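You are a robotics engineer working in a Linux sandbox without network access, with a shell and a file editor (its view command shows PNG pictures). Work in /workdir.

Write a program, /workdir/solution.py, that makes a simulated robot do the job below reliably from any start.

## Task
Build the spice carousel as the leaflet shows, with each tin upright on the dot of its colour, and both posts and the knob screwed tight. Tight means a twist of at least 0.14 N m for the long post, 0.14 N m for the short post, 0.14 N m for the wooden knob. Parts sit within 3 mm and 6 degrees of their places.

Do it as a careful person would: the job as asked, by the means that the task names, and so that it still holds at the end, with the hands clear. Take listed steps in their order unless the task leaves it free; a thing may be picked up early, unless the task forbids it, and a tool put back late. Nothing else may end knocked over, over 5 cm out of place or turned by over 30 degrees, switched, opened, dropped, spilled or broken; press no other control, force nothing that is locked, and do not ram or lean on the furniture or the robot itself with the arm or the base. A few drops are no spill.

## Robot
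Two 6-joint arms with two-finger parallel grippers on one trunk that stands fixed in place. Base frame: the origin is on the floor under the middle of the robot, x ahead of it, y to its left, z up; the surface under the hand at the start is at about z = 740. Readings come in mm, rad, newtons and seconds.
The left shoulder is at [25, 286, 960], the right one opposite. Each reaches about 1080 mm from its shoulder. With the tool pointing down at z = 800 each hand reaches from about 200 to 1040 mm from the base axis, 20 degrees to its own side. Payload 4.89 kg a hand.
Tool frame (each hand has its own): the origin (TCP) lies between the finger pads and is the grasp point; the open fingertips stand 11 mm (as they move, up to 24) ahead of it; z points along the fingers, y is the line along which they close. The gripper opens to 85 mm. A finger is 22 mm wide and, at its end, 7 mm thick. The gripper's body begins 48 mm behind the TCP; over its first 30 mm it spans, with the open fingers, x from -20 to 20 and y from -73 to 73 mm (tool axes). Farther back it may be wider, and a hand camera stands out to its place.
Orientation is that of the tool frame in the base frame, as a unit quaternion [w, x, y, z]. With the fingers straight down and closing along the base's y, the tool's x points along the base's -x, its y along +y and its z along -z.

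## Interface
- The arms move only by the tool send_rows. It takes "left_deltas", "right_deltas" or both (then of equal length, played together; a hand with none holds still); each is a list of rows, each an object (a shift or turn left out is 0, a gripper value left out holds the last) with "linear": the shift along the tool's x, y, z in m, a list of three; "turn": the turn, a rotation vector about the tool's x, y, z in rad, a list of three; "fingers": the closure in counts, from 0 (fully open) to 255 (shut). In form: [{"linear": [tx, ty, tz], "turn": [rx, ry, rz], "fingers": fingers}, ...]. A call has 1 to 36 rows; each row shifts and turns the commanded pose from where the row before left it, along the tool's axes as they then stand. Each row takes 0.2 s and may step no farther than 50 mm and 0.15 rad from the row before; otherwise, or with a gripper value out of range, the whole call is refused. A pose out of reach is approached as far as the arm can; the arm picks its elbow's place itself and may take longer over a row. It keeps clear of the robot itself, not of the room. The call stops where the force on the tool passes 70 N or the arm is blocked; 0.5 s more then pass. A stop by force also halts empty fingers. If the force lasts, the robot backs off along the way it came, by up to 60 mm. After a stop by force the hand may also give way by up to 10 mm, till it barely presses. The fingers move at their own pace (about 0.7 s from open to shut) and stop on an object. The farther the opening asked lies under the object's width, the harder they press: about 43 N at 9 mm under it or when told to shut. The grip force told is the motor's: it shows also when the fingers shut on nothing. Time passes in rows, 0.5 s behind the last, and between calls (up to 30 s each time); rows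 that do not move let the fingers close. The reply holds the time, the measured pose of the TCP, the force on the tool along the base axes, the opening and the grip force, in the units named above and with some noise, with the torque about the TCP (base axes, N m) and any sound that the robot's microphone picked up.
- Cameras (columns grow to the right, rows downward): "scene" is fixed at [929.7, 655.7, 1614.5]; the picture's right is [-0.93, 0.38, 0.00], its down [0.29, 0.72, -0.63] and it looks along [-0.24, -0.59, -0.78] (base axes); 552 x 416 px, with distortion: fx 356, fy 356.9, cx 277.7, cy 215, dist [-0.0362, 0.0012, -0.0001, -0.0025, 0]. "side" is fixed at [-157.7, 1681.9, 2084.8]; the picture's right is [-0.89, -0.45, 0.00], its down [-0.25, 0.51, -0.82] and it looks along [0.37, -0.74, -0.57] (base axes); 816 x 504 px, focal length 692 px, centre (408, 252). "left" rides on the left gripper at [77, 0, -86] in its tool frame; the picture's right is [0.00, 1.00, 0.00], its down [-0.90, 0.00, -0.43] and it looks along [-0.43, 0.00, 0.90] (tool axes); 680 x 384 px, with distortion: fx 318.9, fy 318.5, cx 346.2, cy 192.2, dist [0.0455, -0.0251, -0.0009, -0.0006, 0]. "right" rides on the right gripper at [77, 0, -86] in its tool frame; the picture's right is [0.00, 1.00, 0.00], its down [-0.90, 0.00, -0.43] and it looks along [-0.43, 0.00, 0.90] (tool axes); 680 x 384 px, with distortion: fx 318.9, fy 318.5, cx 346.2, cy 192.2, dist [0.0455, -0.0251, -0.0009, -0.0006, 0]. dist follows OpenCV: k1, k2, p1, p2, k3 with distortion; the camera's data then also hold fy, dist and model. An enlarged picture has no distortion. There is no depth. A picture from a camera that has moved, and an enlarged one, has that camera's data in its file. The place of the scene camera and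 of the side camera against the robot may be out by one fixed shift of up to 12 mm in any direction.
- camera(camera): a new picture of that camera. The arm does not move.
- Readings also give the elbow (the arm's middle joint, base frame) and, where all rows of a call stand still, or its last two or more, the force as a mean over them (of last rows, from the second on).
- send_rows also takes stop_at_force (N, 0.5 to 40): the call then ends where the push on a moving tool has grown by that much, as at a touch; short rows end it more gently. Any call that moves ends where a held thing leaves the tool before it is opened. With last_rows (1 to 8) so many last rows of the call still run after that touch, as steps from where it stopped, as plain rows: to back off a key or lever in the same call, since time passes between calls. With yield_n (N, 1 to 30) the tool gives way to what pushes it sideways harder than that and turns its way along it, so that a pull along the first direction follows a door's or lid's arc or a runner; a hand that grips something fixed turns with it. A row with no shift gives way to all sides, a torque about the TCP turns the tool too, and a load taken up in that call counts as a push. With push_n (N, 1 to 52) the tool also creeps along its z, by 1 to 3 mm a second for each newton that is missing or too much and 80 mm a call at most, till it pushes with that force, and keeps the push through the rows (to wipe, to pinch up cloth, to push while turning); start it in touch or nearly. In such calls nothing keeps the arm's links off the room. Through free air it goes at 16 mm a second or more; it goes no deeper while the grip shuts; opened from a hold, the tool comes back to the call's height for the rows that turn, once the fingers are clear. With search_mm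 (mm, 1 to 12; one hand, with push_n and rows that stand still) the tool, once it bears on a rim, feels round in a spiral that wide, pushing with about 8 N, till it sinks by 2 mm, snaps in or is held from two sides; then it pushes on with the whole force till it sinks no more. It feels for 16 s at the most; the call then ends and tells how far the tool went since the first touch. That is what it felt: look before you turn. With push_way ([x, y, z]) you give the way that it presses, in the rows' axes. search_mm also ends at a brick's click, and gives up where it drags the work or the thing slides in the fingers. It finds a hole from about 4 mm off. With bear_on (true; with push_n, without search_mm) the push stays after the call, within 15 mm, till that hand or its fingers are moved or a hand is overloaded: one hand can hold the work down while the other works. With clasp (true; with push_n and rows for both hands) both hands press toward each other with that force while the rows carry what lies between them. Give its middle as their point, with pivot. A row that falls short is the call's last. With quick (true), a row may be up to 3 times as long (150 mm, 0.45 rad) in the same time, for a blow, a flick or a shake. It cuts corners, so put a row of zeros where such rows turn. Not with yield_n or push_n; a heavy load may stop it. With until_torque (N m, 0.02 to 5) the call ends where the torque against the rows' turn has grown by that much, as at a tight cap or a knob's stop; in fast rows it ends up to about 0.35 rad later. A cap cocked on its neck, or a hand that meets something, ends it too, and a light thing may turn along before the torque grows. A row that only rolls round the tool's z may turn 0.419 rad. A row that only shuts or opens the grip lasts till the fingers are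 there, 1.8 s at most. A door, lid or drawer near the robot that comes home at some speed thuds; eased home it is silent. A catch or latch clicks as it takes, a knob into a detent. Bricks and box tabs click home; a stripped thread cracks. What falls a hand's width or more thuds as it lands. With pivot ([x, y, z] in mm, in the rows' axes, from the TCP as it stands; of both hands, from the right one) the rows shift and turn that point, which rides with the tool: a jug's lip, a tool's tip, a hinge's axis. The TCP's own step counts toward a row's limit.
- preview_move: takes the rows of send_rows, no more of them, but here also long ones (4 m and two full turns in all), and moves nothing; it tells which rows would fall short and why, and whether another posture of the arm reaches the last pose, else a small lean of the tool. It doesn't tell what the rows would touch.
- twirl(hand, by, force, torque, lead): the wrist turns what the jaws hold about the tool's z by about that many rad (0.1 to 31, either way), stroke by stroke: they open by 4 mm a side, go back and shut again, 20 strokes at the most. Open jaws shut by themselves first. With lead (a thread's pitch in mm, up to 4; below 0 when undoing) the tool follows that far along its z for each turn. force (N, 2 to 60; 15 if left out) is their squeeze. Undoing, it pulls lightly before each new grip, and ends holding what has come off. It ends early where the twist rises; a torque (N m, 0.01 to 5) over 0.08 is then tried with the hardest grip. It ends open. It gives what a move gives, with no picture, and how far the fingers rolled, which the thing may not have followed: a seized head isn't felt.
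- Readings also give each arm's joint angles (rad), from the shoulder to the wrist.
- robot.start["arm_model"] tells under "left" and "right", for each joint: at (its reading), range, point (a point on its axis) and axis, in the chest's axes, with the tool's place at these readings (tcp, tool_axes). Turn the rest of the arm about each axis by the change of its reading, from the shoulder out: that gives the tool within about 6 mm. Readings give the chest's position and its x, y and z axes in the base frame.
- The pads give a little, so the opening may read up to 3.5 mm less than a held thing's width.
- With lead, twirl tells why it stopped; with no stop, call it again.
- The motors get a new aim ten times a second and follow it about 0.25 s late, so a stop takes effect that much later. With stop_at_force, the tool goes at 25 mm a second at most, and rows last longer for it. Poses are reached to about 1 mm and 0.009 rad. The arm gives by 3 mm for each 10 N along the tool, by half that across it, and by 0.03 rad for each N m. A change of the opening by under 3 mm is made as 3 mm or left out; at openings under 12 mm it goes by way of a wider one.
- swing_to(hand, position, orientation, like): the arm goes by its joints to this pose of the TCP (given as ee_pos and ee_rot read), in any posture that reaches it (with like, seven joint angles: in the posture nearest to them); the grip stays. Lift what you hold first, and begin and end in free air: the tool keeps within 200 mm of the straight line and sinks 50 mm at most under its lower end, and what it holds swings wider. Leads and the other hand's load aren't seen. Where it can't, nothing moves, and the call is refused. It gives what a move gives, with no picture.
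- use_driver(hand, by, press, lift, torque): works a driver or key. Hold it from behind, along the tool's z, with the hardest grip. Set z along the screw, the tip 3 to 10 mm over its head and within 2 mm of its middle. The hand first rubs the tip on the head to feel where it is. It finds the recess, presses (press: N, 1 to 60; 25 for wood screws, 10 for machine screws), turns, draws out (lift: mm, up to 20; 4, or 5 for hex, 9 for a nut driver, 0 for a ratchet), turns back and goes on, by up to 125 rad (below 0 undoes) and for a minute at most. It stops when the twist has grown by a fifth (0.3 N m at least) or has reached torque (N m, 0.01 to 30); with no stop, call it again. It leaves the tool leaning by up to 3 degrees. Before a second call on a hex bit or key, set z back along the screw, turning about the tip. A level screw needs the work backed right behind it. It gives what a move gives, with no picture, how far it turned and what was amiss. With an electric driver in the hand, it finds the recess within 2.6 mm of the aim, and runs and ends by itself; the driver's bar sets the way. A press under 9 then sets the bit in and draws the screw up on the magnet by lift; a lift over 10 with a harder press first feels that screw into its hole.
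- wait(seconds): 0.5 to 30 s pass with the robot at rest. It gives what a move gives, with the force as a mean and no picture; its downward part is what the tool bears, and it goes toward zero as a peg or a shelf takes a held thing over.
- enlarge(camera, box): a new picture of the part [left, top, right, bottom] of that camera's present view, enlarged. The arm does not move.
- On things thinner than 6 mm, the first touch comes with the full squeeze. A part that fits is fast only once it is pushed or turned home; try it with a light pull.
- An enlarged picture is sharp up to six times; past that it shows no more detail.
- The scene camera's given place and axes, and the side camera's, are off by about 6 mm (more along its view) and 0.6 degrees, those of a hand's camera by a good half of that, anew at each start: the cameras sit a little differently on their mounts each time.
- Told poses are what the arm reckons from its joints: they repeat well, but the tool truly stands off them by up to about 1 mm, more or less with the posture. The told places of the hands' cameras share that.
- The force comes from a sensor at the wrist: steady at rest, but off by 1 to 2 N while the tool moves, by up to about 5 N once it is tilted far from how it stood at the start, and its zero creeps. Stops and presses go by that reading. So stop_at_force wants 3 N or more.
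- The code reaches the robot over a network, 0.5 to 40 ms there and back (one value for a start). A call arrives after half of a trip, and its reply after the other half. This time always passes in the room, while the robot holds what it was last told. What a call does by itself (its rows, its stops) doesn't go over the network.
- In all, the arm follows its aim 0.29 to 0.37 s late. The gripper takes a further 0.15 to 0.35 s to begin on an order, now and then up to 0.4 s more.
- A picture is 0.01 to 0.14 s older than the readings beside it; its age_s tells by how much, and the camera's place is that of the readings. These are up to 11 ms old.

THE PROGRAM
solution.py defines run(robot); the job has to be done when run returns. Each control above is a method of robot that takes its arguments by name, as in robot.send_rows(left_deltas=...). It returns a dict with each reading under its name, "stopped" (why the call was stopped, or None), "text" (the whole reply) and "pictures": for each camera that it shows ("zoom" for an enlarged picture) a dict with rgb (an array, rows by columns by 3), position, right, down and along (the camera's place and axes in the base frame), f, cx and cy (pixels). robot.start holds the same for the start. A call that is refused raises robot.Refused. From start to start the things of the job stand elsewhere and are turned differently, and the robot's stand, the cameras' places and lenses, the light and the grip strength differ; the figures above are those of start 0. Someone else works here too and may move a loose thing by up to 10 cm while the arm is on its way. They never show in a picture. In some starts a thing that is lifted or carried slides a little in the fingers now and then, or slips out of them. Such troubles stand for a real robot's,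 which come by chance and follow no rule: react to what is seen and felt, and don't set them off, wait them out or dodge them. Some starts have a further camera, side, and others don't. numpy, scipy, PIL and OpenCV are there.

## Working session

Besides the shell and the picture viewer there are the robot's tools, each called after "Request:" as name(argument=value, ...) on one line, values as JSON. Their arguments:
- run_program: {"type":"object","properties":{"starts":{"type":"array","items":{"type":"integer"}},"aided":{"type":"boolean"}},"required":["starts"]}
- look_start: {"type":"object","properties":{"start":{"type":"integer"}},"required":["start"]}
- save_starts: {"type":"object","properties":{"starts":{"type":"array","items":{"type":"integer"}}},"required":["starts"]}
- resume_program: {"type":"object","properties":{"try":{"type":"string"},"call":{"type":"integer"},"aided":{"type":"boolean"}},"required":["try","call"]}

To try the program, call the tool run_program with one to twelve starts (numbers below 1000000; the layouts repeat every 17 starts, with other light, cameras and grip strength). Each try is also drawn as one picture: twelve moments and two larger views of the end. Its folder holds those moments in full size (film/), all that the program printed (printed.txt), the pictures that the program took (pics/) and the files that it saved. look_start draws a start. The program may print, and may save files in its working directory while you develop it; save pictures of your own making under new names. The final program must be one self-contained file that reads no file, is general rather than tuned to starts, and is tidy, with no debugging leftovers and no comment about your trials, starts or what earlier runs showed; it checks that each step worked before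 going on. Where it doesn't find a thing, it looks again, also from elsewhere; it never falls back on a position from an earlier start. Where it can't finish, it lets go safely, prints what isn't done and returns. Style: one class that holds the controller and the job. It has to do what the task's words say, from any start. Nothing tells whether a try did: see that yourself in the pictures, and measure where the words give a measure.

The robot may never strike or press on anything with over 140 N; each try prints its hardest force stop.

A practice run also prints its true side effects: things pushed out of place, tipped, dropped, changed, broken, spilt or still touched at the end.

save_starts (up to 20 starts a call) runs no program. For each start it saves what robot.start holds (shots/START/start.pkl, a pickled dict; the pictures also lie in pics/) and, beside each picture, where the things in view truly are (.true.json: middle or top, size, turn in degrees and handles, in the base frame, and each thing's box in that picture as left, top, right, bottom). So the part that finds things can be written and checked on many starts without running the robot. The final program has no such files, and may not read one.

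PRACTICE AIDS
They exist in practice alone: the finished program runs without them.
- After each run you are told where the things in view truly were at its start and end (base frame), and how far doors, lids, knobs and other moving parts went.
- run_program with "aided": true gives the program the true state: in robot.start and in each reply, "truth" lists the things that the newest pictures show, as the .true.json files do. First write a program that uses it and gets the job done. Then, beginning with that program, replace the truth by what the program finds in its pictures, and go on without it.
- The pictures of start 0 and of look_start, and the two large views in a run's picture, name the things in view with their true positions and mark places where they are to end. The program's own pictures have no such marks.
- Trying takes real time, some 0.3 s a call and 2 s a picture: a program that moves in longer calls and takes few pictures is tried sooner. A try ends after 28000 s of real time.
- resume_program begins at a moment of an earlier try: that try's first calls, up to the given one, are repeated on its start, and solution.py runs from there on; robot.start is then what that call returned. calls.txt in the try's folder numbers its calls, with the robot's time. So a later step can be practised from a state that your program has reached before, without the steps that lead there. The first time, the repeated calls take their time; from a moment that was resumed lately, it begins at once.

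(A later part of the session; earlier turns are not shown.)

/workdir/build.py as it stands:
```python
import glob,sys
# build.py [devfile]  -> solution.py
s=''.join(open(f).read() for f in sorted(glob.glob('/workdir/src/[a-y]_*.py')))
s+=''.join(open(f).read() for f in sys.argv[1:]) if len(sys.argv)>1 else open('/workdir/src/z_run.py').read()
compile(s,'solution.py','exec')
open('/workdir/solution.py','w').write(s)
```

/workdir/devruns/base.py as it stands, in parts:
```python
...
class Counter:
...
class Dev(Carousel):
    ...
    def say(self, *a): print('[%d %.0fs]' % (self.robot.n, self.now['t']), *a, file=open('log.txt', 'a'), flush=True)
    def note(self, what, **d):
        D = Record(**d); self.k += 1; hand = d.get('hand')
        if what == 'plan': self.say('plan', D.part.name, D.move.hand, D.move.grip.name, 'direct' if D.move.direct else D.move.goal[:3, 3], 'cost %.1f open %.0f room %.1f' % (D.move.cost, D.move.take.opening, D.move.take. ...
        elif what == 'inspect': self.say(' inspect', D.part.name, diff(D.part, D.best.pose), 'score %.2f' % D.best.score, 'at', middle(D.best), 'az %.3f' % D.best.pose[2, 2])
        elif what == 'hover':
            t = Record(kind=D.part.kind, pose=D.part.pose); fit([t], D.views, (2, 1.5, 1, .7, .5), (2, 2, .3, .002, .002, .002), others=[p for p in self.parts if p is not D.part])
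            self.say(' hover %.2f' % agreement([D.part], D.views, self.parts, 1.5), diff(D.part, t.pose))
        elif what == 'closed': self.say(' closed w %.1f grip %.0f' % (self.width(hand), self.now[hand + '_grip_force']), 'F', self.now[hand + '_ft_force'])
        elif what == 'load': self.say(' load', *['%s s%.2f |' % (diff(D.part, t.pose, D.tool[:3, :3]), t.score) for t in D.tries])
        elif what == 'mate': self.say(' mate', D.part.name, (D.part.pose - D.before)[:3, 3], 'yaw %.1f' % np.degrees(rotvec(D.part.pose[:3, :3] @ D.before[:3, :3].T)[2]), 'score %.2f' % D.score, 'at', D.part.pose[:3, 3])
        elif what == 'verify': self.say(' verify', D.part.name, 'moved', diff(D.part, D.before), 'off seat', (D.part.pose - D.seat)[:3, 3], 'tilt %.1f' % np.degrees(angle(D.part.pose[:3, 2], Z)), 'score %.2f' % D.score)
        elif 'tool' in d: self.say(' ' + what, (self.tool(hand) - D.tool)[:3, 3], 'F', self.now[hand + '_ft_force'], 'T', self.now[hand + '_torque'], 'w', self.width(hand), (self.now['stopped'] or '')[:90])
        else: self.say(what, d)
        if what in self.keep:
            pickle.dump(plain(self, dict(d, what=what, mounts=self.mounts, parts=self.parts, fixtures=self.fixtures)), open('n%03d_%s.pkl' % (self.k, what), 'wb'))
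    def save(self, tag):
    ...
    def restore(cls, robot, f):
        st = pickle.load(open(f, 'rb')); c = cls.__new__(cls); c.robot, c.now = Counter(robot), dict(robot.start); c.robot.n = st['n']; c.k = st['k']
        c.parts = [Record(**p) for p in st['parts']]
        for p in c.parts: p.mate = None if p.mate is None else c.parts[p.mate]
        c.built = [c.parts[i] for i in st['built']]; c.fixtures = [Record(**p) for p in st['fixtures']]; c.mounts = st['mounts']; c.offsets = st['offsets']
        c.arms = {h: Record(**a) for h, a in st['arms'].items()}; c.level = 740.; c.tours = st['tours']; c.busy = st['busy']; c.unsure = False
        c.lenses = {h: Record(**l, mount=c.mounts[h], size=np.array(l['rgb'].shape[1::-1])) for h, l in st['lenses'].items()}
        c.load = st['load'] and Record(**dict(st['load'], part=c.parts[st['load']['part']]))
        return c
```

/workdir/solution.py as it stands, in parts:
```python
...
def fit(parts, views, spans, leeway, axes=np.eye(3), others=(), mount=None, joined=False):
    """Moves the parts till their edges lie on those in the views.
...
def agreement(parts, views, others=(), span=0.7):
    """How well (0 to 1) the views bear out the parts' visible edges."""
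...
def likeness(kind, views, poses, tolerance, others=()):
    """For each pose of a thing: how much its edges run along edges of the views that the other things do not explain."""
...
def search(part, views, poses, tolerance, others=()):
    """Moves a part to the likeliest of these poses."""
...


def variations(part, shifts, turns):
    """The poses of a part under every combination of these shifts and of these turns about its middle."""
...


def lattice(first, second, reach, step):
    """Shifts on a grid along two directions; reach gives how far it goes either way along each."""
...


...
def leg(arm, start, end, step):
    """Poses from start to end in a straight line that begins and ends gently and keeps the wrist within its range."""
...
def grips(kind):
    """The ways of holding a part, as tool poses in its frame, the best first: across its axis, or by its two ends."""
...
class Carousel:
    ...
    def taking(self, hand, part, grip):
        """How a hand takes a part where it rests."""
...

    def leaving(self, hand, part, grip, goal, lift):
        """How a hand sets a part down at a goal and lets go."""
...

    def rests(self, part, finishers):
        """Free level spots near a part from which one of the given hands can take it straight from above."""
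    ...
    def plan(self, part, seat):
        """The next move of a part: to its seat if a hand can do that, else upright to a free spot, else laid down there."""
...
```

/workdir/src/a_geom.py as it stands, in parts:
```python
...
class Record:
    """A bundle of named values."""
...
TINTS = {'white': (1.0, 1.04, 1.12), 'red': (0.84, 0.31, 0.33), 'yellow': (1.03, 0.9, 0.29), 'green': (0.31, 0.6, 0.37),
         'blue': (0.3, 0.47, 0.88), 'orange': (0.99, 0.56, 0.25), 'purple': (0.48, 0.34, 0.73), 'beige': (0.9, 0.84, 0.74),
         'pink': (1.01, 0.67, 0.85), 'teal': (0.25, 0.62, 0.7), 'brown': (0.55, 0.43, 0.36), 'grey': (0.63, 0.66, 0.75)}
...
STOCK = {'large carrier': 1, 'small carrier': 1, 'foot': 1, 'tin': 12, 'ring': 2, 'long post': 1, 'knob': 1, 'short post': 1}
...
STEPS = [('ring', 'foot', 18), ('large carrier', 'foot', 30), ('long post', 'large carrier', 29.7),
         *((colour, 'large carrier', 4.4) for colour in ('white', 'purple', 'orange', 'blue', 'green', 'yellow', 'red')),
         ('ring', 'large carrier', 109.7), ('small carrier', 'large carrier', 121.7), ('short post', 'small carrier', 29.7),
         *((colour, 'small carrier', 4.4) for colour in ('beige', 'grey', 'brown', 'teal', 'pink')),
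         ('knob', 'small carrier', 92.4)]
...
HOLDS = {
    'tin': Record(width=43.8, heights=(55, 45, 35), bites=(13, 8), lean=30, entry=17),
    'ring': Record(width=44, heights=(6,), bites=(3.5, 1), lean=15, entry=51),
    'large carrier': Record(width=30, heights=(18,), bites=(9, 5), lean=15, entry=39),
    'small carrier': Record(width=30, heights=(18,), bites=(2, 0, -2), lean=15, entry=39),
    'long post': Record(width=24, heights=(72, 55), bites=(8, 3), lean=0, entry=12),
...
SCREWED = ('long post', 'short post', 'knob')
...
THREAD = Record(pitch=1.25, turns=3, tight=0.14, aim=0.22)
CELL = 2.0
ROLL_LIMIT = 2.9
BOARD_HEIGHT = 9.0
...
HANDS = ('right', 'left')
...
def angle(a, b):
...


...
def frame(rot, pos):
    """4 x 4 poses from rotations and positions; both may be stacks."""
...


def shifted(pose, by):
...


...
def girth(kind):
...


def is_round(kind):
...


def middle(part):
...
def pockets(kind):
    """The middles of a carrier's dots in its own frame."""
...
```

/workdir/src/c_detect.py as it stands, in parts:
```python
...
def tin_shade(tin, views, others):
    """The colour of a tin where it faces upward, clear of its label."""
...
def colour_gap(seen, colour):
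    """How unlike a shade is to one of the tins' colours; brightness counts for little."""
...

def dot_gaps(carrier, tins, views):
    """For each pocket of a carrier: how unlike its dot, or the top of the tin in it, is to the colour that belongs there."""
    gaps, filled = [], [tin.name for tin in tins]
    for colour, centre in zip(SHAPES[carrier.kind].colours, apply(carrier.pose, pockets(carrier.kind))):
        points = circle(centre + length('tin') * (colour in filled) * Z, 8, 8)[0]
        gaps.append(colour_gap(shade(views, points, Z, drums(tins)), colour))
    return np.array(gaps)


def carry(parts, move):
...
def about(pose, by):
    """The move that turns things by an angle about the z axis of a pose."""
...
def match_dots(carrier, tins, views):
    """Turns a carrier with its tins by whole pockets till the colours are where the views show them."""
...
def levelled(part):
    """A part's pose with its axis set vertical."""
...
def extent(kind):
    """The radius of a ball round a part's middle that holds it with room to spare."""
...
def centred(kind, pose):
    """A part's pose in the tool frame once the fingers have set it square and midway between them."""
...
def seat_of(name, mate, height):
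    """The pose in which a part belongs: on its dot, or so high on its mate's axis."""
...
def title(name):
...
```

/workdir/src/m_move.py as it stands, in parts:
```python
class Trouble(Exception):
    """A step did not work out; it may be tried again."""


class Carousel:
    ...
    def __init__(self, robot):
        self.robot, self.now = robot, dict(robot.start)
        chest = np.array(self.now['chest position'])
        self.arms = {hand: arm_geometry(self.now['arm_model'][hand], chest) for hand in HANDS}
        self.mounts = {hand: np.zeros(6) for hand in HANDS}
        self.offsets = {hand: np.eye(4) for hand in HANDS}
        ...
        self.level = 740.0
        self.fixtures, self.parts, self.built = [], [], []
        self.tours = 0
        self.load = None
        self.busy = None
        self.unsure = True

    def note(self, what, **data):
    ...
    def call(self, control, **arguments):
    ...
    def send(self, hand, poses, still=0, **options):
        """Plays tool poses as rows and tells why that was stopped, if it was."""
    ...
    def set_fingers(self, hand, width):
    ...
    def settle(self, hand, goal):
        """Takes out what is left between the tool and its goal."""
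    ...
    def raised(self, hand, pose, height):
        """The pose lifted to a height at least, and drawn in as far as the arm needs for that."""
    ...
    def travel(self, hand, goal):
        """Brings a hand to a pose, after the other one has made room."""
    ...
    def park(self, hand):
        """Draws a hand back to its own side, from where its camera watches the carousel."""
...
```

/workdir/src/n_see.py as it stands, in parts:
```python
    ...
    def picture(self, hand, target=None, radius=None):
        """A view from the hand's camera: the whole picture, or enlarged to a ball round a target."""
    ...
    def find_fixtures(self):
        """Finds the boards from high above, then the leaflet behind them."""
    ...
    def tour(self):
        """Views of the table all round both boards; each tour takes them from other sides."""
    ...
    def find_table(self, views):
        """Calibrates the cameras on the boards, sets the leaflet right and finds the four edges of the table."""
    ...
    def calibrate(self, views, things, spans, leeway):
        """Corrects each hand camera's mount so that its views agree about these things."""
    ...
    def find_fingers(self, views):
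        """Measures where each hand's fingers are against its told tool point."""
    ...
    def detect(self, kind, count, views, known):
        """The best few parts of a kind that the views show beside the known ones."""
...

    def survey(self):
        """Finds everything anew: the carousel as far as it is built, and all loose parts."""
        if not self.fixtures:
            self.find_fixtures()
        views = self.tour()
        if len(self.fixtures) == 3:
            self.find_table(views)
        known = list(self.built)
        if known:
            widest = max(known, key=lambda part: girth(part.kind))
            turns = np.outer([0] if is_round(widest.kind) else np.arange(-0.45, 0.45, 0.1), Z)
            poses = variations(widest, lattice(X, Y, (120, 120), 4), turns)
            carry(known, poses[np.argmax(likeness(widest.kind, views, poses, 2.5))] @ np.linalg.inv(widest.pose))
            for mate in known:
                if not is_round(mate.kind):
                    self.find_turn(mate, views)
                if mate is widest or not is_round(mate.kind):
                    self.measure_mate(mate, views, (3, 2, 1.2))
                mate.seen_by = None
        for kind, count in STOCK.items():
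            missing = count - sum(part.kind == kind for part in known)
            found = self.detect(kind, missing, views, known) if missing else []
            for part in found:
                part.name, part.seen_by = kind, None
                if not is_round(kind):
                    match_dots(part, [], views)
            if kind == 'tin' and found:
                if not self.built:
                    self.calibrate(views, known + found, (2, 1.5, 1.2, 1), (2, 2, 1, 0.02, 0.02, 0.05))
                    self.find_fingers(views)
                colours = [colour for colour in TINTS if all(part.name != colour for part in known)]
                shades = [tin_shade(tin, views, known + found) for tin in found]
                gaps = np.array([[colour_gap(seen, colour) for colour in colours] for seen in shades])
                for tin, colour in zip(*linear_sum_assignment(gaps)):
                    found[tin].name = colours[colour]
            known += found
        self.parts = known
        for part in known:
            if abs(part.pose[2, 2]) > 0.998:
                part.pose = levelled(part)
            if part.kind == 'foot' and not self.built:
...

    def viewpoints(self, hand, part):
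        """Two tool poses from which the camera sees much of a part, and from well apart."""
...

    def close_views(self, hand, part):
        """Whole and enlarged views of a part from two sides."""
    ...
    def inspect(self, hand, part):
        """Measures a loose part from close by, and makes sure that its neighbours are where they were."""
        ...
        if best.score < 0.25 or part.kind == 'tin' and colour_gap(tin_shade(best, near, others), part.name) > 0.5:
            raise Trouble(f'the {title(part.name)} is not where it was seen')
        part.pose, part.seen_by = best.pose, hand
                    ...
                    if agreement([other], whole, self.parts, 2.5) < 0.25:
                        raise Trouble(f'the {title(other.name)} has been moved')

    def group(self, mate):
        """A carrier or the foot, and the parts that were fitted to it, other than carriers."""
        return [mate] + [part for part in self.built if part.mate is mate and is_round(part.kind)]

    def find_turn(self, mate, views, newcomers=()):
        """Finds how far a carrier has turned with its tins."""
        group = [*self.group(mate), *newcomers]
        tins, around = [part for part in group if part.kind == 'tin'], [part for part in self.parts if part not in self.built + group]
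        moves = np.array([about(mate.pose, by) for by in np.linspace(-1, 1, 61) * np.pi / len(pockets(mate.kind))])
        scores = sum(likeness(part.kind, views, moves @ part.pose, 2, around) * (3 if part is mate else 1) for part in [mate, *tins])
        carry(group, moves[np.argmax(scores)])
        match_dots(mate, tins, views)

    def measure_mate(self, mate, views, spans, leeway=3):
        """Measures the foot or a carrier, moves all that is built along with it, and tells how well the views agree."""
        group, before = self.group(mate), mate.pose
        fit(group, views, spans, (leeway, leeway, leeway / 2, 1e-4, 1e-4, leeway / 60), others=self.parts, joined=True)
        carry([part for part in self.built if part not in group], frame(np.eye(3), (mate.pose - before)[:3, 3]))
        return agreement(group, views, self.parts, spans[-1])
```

```bash
cd /workdir; grep -A1 -e twists runs/018*/log.txt | cut -c1-330; sed -n 150,160p runs/018_start0/calls.txt; ls runs/018_start0/film
```

```text
[235 456s] twists {'t': array([ 0.01,  0.02,  0.04,  0.06,  0.08,  0.1 ,  0.09,  0.02,  0.16,  0.16,  0.08,  0.15,  0.03, -0.06, -0.04, -0.02,  0.06,  0.08,  0.03,  0.08,  0.22,  0.16, -0.02, -0.05, -0.04]), 'force': [9.1, 11.9, 0.4]}
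[236 467s]  twirl 0.0 [ 4.89  1.64 -0.06] F [0.4, 0.1, -0.5] T [-0.03, 0.05, 0.0] w 35.7 the twist at the wrist rose to the torque asked for
[319 555s] twists {'t': array([ 0.09, -0.05, -0.04, -0.15, -0.12, -0.04,  0.02,  0.02,  0.01,  0.01,  0.03,  0.  ,  0.02,  0.03,  0.09,  0.2 ,  0.26, -0.04, -0.02,  0.01,  0.  , -0.  , -0.  ,  0.01,  0.  ]), 'force': [-0.3, -0.1, -22.4]}
[320 579s]  twirl 2.1 [ 1.95 -1.44  0.35] F [0.0, 0.4, -0.9] T [-0.06, -0.01, 0.0] w 35.7 the twist at the wrist rose to the torque asked for
[331 592s] twists {'t': array([0.3]), 'force': [8.3, -5.5, 0.1]}
[340 606s]  mate large carrier [ 0.27 -1.51  1.01] yaw 164.4 score 0.26 at [689.91   2.49 770.55]
150 297.5 s send_rows
151 300.5 s send_rows
152 364.9 s twirl
153 366.1 s send_rows
154 373.2 s send_rows
155 374.4 s send_rows
156 375.6 s send_rows
157 376.8 s send_rows
158 377.8 s wait
159 378.8 s wait
160 380.6 s send_rows
00_0s.png
01_45s.png
02_72s.png
03_144s.png
04_185s.png
05_263s.png
06_385s.png
07_529s.png
08_685s.png
09_952s.png
10_1125s.png
11_1265s.png
```

View /workdir/runs/018_start0/film.png

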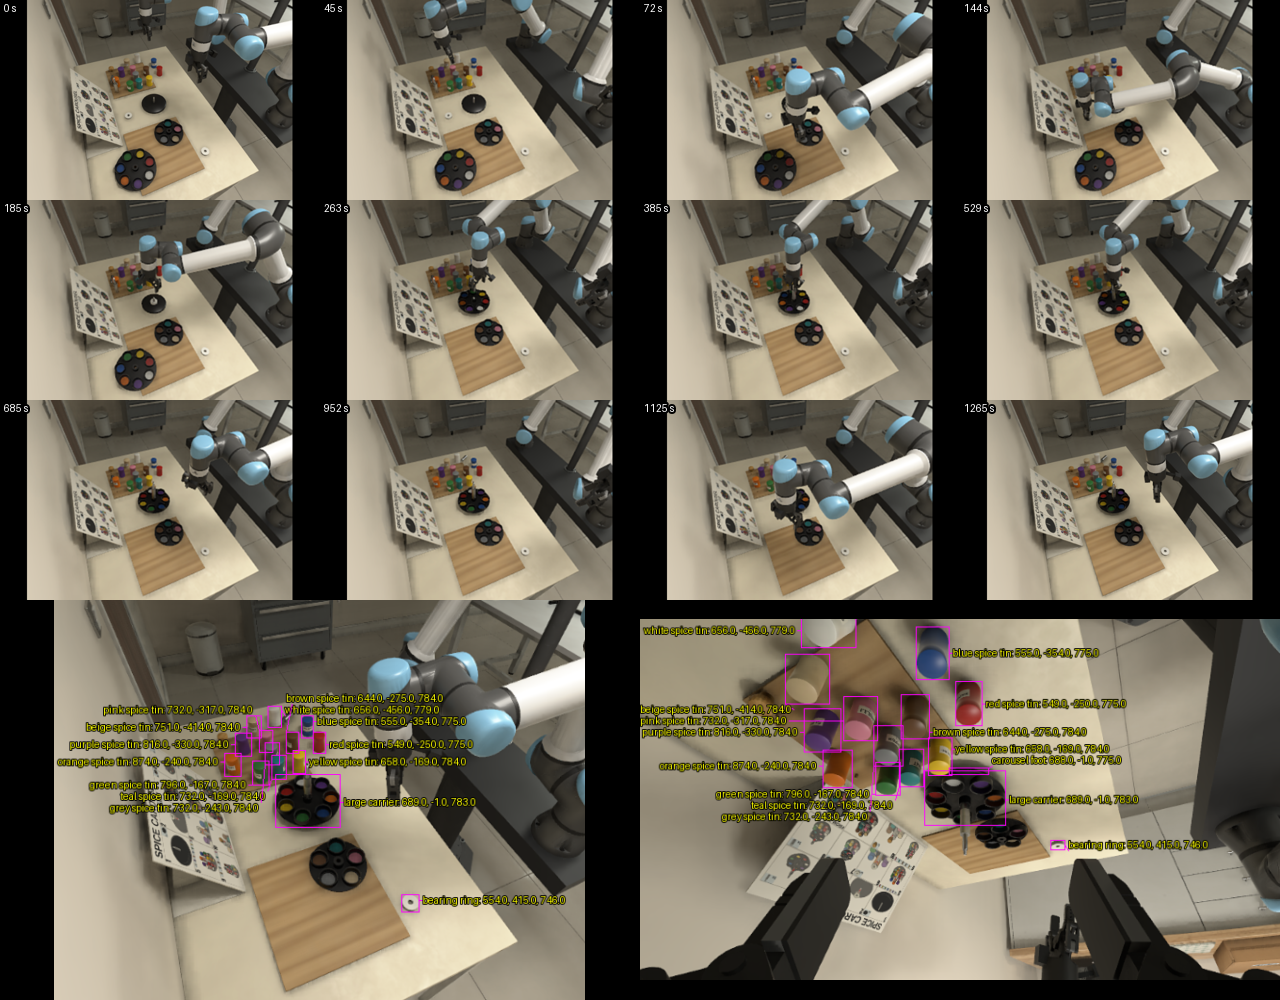

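```bash
cd /workdir
cat > src/p_job.py <<'E'

    # Handling

    def glide(self, hand, goal, step, **options):
        """Moves a tool in a straight line and tells why that was stopped, if it was."""
        return self.send(hand, leg(self.arms[hand], self.tool(hand), goal, step), still=2, **options)

    def rise(self, hand, by):
        """Lifts a hand straight up, unless something holds it back."""
        tool = self.tool(hand)
        return self.glide(hand, self.raised(hand, tool, tool[2, 3] + by), 5, stop_at_force=25)

    def grasps(self, hand, width):
        return abs(self.width(hand) + 1.5 - width) < 3.5

    def reach_for(self, hand, part, take):
        """Brings the open fingers down round a part, after a last look at it."""
        self.set_fingers(hand, take.opening)
        self.travel(hand, shifted(take.tool, 35 * Z))
        view = self.picture(hand, middle(part), extent(part.kind))
        self.note('hover', part=part, views=[view])
        if agreement([part], [view], self.parts, 1.5) < 0.3:
            raise Trouble(f'the {title(part.name)} has been moved', part)
        if self.glide(hand, take.tool, 3, stop_at_force=5):
            raise Trouble(f'the fingers met something at the {title(part.name)}', part)
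        self.settle(hand, take.tool)

    def pick(self, part, move):
        """Takes a part and lifts it clear."""
        hand, width = move.hand, move.grip.width
        self.reach_for(hand, part, move.take)
        self.set_fingers(hand, width - SQUEEZE)
        self.note('closed', hand=hand)
        part.seen_by = None
        if not self.grasps(hand, width):
            self.set_fingers(hand, move.take.opening)
            raise Trouble(f'the fingers did not close on the {title(part.name)}', part)
        self.load = Record(part=part, hand=hand, width=width, pose=centred(part.kind, np.linalg.inv(self.tool(hand)) @ part.pose))
        self.rise(hand, 35)
        self.measure_load()

    def measure_load(self):
        """Measures how the part sits in the fingers."""
        load = self.load
        hand, part, tool = load.hand, load.part, self.tool(load.hand)
        part.pose = tool @ load.pose
        if not self.grasps(hand, load.width):
            raise Trouble(f'the {title(part.name)} has slipped out of the fingers')
        view = self.picture(hand, middle(part), extent(part.kind))
        x, y, z = tool[:3, :3].T
        tries = [Record(kind=part.kind, pose=part.pose), Record(kind=part.kind, pose=part.pose)]
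        search(tries[1], [view], variations(part, lattice(x, z, (12, 12), 1.5), np.outer(np.arange(-6, 7) * 0.05, y)), 1)
        for attempt in tries:
            fit([attempt], [view], (2, 1.5, 1, 0.7, 0.5), (2, 0.4, 2, 0.004, 0.05, 0.004 if is_round(part.kind) else 0.05), tool[:3, :3])
            attempt.score = agreement([attempt], [view], (), 0.5)
        best = tries[tries[1].score > tries[0].score + 0.05]
        self.note('load', part=part, tries=tries, views=[view], tool=tool)
        part.pose, load.pose = best.pose, np.linalg.inv(tool) @ best.pose

    def way_down(self, goal, lift):
        """How the held part is set down at a goal."""
        load = self.load
        return self.leaving(load.hand, load.part, Record(pose=np.linalg.inv(load.pose), width=load.width), goal, lift)

    def carry_over(self, goal, lift):
        """Carries the held part over a goal; gives the tool pose that sets it there and the opening that lets it go."""
        load, way = self.load, self.way_down(goal, lift)
        if np.isinf(way.cost):
            raise Trouble(f'the {title(load.part.name)} cannot be set down as it is held')
        self.travel(load.hand, shifted(way.tool, lift * Z))
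        aim = way.tool @ load.pose
        self.measure_load()
        return aim @ np.linalg.inv(load.pose), way.opening

    def let_go(self, opening, lift):
        """Opens the fingers and lifts the hand off the part."""
        load, self.load = self.load, None
        load.part.pose = self.tool(load.hand) @ load.pose
        self.set_fingers(load.hand, opening)
        self.rise(load.hand, lift)

    def set_down(self, goal):
        """Sets the held part down on the table or a board."""
        hand = self.load.hand
        tool, opening = self.carry_over(goal, 30)
        if self.glide(hand, shifted(tool, 7 * Z), 3, stop_at_force=5):
            raise Trouble(f'there is something under the {title(self.load.part.name)}')
        self.glide(hand, shifted(tool, -6 * Z), 1, stop_at_force=4)
        self.note('down', hand=hand, tool=tool)
        self.let_go(opening, 35)

    def recheck(self, mate):
        """Makes sure that the mate has stayed. A carrier blocks its own hand's view, so the other hand watches for it."""
        hand, poses, before = self.load.hand, [part.pose for part in self.built], mate.pose
        own = is_round(self.load.part.kind)
        view = self.picture(hand) if own else self.picture(HANDS[1 - HANDS.index(hand)], middle(mate), extent(mate.kind))
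        score = self.measure_mate(mate, [view], *(((2, 1.5, 1, 0.7), 1) if own else ((4, 3, 2, 1.5), 2)))
        self.note('mate', part=mate, before=before, score=score, views=[view])
        if score < 0.35 or np.linalg.norm((mate.pose - before)[:2, 3]) > 6:
            raise Trouble(f'the {mate.kind} has been moved')
        for part, pose in zip(self.built, [] if own else poses):
            part.pose = pose

    def insert(self, tool, depth):
        """Lowers the held part till the tool is within a depth of its goal and the part bears on its seat."""
        hand = self.load.hand
        for _ in range(4):
            stopped = self.glide(hand, shifted(tool, -5 * Z), 1.5, stop_at_force=7)
            self.note('insert', hand=hand, tool=tool)
            if not stopped or not self.grasps(hand, self.load.width):
                raise Trouble(f'the {title(self.load.part.name)} found nothing to rest on')
            if self.tool(hand)[2, 3] - tool[2, 3] < depth:
                return
            self.send(hand, self.tool(hand)[None], still=4, push_n=10, search_mm=4, push_way=(-self.tool(hand)[2, :3]).tolist())
            self.note('search', hand=hand, tool=tool)
            tool = shifted(tool, (self.tool(hand) - tool)[:3, 3] * [1, 1, 0])
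        raise Trouble(f'the {title(self.load.part.name)} does not go home')

    def twirl(self, hand):
        """Runs what is between the fingers down its thread."""
        self.call('twirl', hand=hand, by=2 * np.pi * (THREAD.turns + 0.5), lead=THREAD.pitch, force=15, torque=0.06)
        self.note('twirl', rolled=self.now['fingers rolled'], why=self.now['stopped'])

    def fit_part(self, mate, height):
        """Brings the held part to its seat."""
        hand, part = self.load.hand, self.load.part
        seat, lift = seat_of(part.name, mate, height), HOLDS[part.kind].entry + 14
        tool, opening = self.carry_over(seat, lift)
        self.recheck(mate)
        tool = shifted(tool, (seat_of(part.name, mate, height) - seat)[:3, 3])
        self.glide(hand, shifted(tool, (lift - 8) * Z), 4)
        self.settle(hand, shifted(tool, (lift - 8) * Z))
        self.insert(tool, 2.5 + THREAD.pitch * THREAD.turns * (part.kind in SCREWED))
        if part.kind in SCREWED:
            self.twirl(hand)
        self.let_go(opening, lift)
        part.pose, part.mate, part.seen_by, part.sure = levelled(part), mate, hand, False
        self.built.append(part)

    def wrench(self, hand):
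        """The force on a tool at rest, and the torque about the vertical."""
        readings = [dict(self.call('wait', seconds=0.5)) for _ in range(2)]
        return np.mean([[*now[hand + '_mean force'], now[hand + '_torque'][2]] for now in readings], 0)

    def tighten(self, part):
        """Turns a screwed part in small steps, giving way to side forces, till its twist is well over what is asked."""
        hand, grip = part.seen_by, next(grip for grip in grips(part.kind) if np.isfinite(self.taking(part.seen_by, part, grip).cost))
        take = self.taking(hand, part, grip)
        self.reach_for(hand, part, take)
        for _ in range(3):
            zero, felt = self.wrench(hand), []
            self.set_fingers(hand, grip.width - SQUEEZE)
            while len(felt) < 22 and (len(felt) < 2 or min(felt[-2][3], felt[-1][3]) < THREAD.aim):
                felt.append(self.wrench(hand) - zero)
                tool = self.tool(hand)
                turned = about(frame(np.eye(3), tool[:3, 3]), -0.04 * (felt[-1][3] < THREAD.aim)) @ tool
                self.send(hand, shifted(turned, 0.08 * felt[-1][:3])[None], still=1)
            self.note('twists', t=np.round(felt, 2)[:, 3], force=np.linalg.norm(np.array(felt)[:, :3], axis=1).round(1))
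            tight = np.mean(felt[-2:], 0)[3] > THREAD.tight + 0.04
            if not tight:
                self.twirl(hand)
            self.set_fingers(hand, take.opening)
            if tight:
                return self.rise(hand, 35)
            self.glide(hand, take.tool, 10)
        raise Trouble(f'the {part.name} does not come tight')

    # The job

    def check_mate(self, hand, mate):
        """Measures the foot or a carrier from close by."""
        near = self.close_views(hand, mate)[1]
        before = mate.pose
        self.find_mate(mate, near, 9)
        score = self.measure_mate(mate, near, (3, 2, 1.5, 1, 0.7, 0.5))
        self.note('mate', part=mate, before=before, score=score, views=near)
        if score < 0.35:
            raise Trouble(f'the {mate.kind} is not where it was')
        mate.seen_by = hand
        return near

    def verify(self, part, height):
        """Makes sure that a part sits in its place."""
        hand = part.seen_by
        near = self.check_mate(hand, part.mate) if is_round(part.kind) else self.close_views(hand, part)[1]
        seat, before = seat_of(part.name, part.mate, height), part.pose
        fit([part], near, (3, 2, 1.5, 1, 0.7, 0.5), (2, 2, 3, 0.01, 0.01, 0.05), others=self.parts)
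        score, off = agreement([part], near, self.parts, 0.7), (part.pose - seat)[:3, 3]
        self.note('verify', part=part, before=before, score=score, seat=seat, views=near)
        if score < 0.3 or np.hypot(*off[:2]) > 3 or abs(off[2]) > 6 or angle(part.pose[:3, 2], Z) > 0.07:
            self.built.remove(part)
            raise Trouble(f'the {title(part.name)} does not sit in its place', part)
        part.pose, part.sure = levelled(part), True

    def bring(self, name, mate, height):
        """Brings a part to its seat, by way of free spots if need be."""
        loose = [part for part in self.parts if part.name == name and part not in self.built]
        if not loose:
            raise Trouble(f'the {title(name)} is not in sight')
        part = min(loose, key=lambda part: np.linalg.norm(middle(part) - middle(mate)))
        for _ in range(10):
            move = self.plan(part, seat_of(name, mate, height))
            self.note('plan', part=part, move=move)
            if move.direct and mate.seen_by != move.hand:
                self.check_mate(move.hand, mate)
            if part.seen_by != move.hand:
                self.inspect(move.hand, part)
                continue
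            self.pick(part, move)
            if move.direct:
                return self.fit_part(mate, height)
            self.set_down(move.goal)
        raise Trouble(f'the {title(name)} could not be brought to its place')

    def do_step(self, number):
        """Does what is left of one of the leaflet's steps."""
        name, mate, height = STEPS[number]
        if len(self.built) < number + 2:
            self.bring(name, next(part for part in self.built if part.name == mate), height)
        self.verify(self.built[-1], height)
        if name in SCREWED:
            self.tighten(self.built[-1])

    def free_hands(self):
        """Sets down what a hand still holds, and lifts the hand clear."""
        load = self.load
        if load and not self.grasps(load.hand, load.width):
            self.parts.remove(load.part)
            self.load = load = None
        if self.busy:
            self.rise(self.busy, 70)
        if load:
            self.measure_load()
            goals = [frame(np.eye(3), spot) for _, spot in self.rests(load.part, [load.hand])]
            goals = [goal for goal in goals if np.isfinite(self.way_down(goal, 30).cost)]
            if not goals:
                raise Trouble(f'there is no free spot for the {title(load.part.name)}')
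            self.set_down(goals[self.setbacks % 2 % len(goals)])

    def persist(self, number):
        """Does a step; after trouble it frees the hands, finds everything anew and tries again."""
        for attempt in range(7):
            try:
                if attempt or not self.built:
                    self.free_hands()
                    self.survey()
                return self.do_step(number)
            except Trouble as trouble:
                why, *lost = trouble.args
                self.note('trouble', why=why)
                self.setbacks += 1
                self.parts = [part for part in self.parts if part in self.built or part not in lost]
        raise Trouble(why)
E
python - <<'E'
f='/workdir/src/a_geom.py'; s=open(f).read()
s=s.replace("CELL = 2.0\n","SQUEEZE = 11\nCELL = 2.0\n")
open(f,'w').write(s)
f='/workdir/src/m_move.py'; s=open(f).read()
s=s.replace("        self.unsure = True\n","").replace("self.tours = 0\n","self.tours = self.setbacks = 0\n")
s=s.replace('"""A step did not work out; it may be tried again."""','"""A step did not work out. Its arguments: why, and any parts that have to be looked for anew."""')
open(f,'w').write(s)
f='/workdir/src/n_see.py'; s=open(f).read()
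a=s.index("    def survey(self"); b=s.index("    def viewpoints")
s=s[:a]+'''    def survey(self):
        """Looks over the whole table: finds the carousel as far as it is built, and each part that is not where it was."""
        if not self.fixtures:
            self.find_fixtures()
        views, first = self.tour(), len(self.fixtures) == 3
        if first:
            self.find_table(views)
        mates = sorted((part for part in self.built if not is_round(part.kind)), key=lambda part: -girth(part.kind)) or self.built[:1]
        for mate in mates:
            self.find_mate(mate, views, 130 if mate is mates[0] else 0)
            self.measure_mate(mate, views, (3, 2, 1.2))
            mate.seen_by = None
        known = self.built + [part for part in self.parts if part not in self.built and self.has_stayed(part, views)]
        for kind, count in STOCK.items():
            missing = count - sum(part.kind == kind for part in known)
            found = self.detect(kind, missing, views, known) if missing else []
            if first and kind == 'tin':
                self.calibrate(views, known + found, (2, 1.5, 1.2, 1), (2, 2, 1, 0.02, 0.02, 0.05))
                self.find_fingers(views)
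            for part, name in zip(found, tin_names(found, views, known) if kind == 'tin' else [kind] * count):
                part.name, part.seen_by = name, None
                if not is_round(kind):
                    match_dots(part, [], views)
            self.note('found', kind=kind, found=found)
            known += found
        self.parts = known
        for part in known:
            if abs(part.pose[2, 2]) > 0.998:
                part.pose = levelled(part)
            if part.kind == 'foot' and not self.built:
                part.mate, part.sure = None, True
                self.built.append(part)
        if not self.built:
            raise Trouble('the foot is not in sight')

    def has_stayed(self, part, views):
        """Whether the views show a loose part where it was."""
        others, part.seen_by = [other for other in self.parts if other is not part], None
        fit([part], views, (2.5, 2, 1.5, 1.2), (2, 2, 1, 0.03, 0.03, 0.03), others=others)
        if part.kind == 'tin' and colour_gap(tin_shade(part, views, others), part.name) > 0.4:
            return False
        self.note('stayed', name=part.name, score=round(agreement([part], views, others, 1.2), 2))
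        return agreement([part], views, others, 1.2) > 0.35

'''+s[b:]
a=s.index("    def group(self"); b=s.index("    def measure_mate")
s=s[:a]+'''    def group(self, mate):
        """A carrier or the foot, and the round parts that are known to sit on it."""
        return [mate] + [part for part in self.built if part.mate is mate and part.sure and is_round(part.kind)]

    def find_mate(self, mate, views, reach):
        """Finds roughly how far the foot or a carrier has been shifted, within a reach, and how far it has turned."""
        count, loose = len(pockets(mate.kind)), [part for part in self.parts if part not in self.built] * (reach < 20)
        tins = [part for part in self.built if part.mate is mate and part.kind == 'tin']
        turns = np.arange(-np.pi / count, np.pi / count, 0.06 if reach > 20 else 0.03) if count else [0]
        moves = variations(mate, lattice(X, Y, (reach, reach), 5 if reach > 20 else 3), np.outer(turns, Z)) @ np.linalg.inv(mate.pose)
        scores = sum(likeness(part.kind, views, moves @ part.pose, 2.5, loose) * (3 if part is mate else 1) for part in [mate, *tins])
        before = mate.pose
        carry([mate, *tins], moves[np.argmax(scores)])
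        carry([part for part in self.built if part not in [mate, *tins]], frame(np.eye(3), (mate.pose - before)[:3, 3]))
        if count:
            match_dots(mate, tins, views)

'''+s[b:]
s=s.replace("""is not where it was seen')""","""is not where it was seen', part)""").replace("""has been moved')""","""has been moved', other)""")
open(f,'w').write(s)
f='/workdir/src/c_detect.py'; s=open(f).read()
s=s.replace('''def dot_gaps(''','''def tin_names(tins, views, known):
    """The colours of some tins, out of those that the known parts leave over."""
    colours = [colour for colour in TINTS if all(part.name != colour for part in known)]
    shades = [tin_shade(tin, views, known + tins) for tin in tins]
    gaps = np.reshape([[colour_gap(seen, colour) for colour in colours] for seen in shades], (len(tins), len(colours)))
    return [colours[index] for index in linear_sum_assignment(gaps)[1]]


def dot_gaps(''')
open(f,'w').write(s)
f='/workdir/devruns/base.py'; s=open(f).read()
s=s.replace("c.unsure = False","c.setbacks = 0")
s=s.replace("""        elif what == 'verify':""","""        elif what == 'found':
            if D.found: self.say(' found', *['%s %.2f %s %.2f;' % (p.name, p.score, middle(p).round(), p.pose[2, 2]) for p in D.found])
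        elif what == 'verify':""")
open(f,'w').write(s)
E
cat > devruns/r3.py <<'E'
def run(robot):
    c = Dev(Counter(robot)); t = time.time()
    try:
        for i in range(len(STEPS)):
            c.persist(i); c.save(str(i + 1))
            if c.setbacks > 4: return c.say('too many setbacks')
        for h in HANDS: c.park(h)
    except Exception: c.say(traceback.format_exc())
    c.say('done', time.time() - t, time.process_time())
E
python build.py devruns/base.py devruns/r3.py && python -m pyflakes solution.py 2>&1 | head
```

```text
python3.13: No module named pyflakes
```

```bash
cd /workdir && python - <<'E'
f='/workdir/src/p_job.py'; s=open(f).read()
a=s.index("        self.call('twirl'"); b=s.index("    def fit_part")
s=s[:a]+'''        left = 2 * np.pi * (THREAD.turns + 0.75)
        for _ in range(3):
            left -= self.call('twirl', hand=hand, by=left, lead=THREAD.pitch, force=15, torque=0.06)['fingers rolled']
            self.note('twirl', rolled=self.now['fingers rolled'], why=self.now['stopped'], f=self.now[hand + '_ft_force'])
            if self.now['stopped'] or left < 0.5:
                return

'''+s[b:]
open(f,'w').write(s)
E
python build.py devruns/base.py devruns/r3.py
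```

```text
(no output)
```

Request:
run_program(starts=[0])

```text
start 0: the program ran to its end; ended at 2890 s after 1309 calls; force stops 0; side effects: none; picture: runs/019_start0/film.png
truly, at the start (base frame, mm): carousel foot middle [690.0, 4.0, 775.0], turned -131.0 degrees; bearing ring middle [870.0, 39.0, 746.0], turned -153.0 degrees; red spice tin middle [549.0, -250.0, 775.0], turned 27.0 degrees; yellow spice tin middle [658.0, -169.0, 784.0], turned -90.0 degrees; green spice tin middle [796.0, -167.0, 784.0], turned 110.0 degrees; blue spice tin middle [555.0, -354.0, 775.0], turned 165.0 degrees; orange spice tin middle [874.0, -240.0, 784.0], turned 128.0 degrees; purple spice tin middle [816.0, -330.0, 784.0], turned 6.0 degrees; white spice tin middle [656.0, -456.0, 779.0], turned -56.0 degrees; large carrier middle [924.0, 364.0, 762.0], turned -86.0 degrees; bearing ring middle [554.0, 415.0, 746.0], turned 172.0 degrees; pink spice tin middle [732.0, -317.0, 784.0], turned -90.0 degrees; teal spice tin middle [732.0, -169.0, 784.0], turned -90.0 degrees; brown spice tin middle [644.0, -275.0, 784.0], turned 91.0 degrees; grey spice tin middle [732.0, -243.0, 784.0], turned -90.0 degrees; beige spice tin middle [751.0, -414.0, 784.0], turned 129.0 degrees
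truly, at the end (base frame, mm): carousel foot middle [690.0, 4.0, 775.0], turned -132.0 degrees; bearing ring middle [690.0, 5.0, 764.0], turned -163.0 degrees; red spice tin middle [627.0, 46.0, 809.0], turned 108.0 degrees; yellow spice tin middle [620.0, -20.0, 809.0], turned -82.0 degrees; green spice tin middle [664.0, -65.0, 809.0], turned 127.0 degrees; blue spice tin middle [728.0, -60.0, 809.0], turned -107.0 degrees; orange spice tin middle [766.0, -5.0, 809.0], turned 89.0 degrees; purple spice tin middle [745.0, 57.0, 809.0], turned 15.0 degrees; white spice tin middle [684.0, 78.0, 809.0], turned 48.0 degrees; large carrier middle [690.0, 4.0, 783.0], turned -123.0 degrees; bearing ring middle [690.0, 4.0, 886.0], turned 128.0 degrees; pink spice tin middle [732.0, -317.0, 784.0], turned -90.0 degrees; teal spice tin middle [732.0, -169.0, 784.0], turned -90.0 degrees; brown spice tin middle [644.0, -275.0, 784.0], turned 91.0 degrees; grey spice tin middle [741.0, 30.0, 929.0], turned -142.0 degrees; beige spice tin middle [684.0, 61.0, 929.0], turned -142.0 degrees
```

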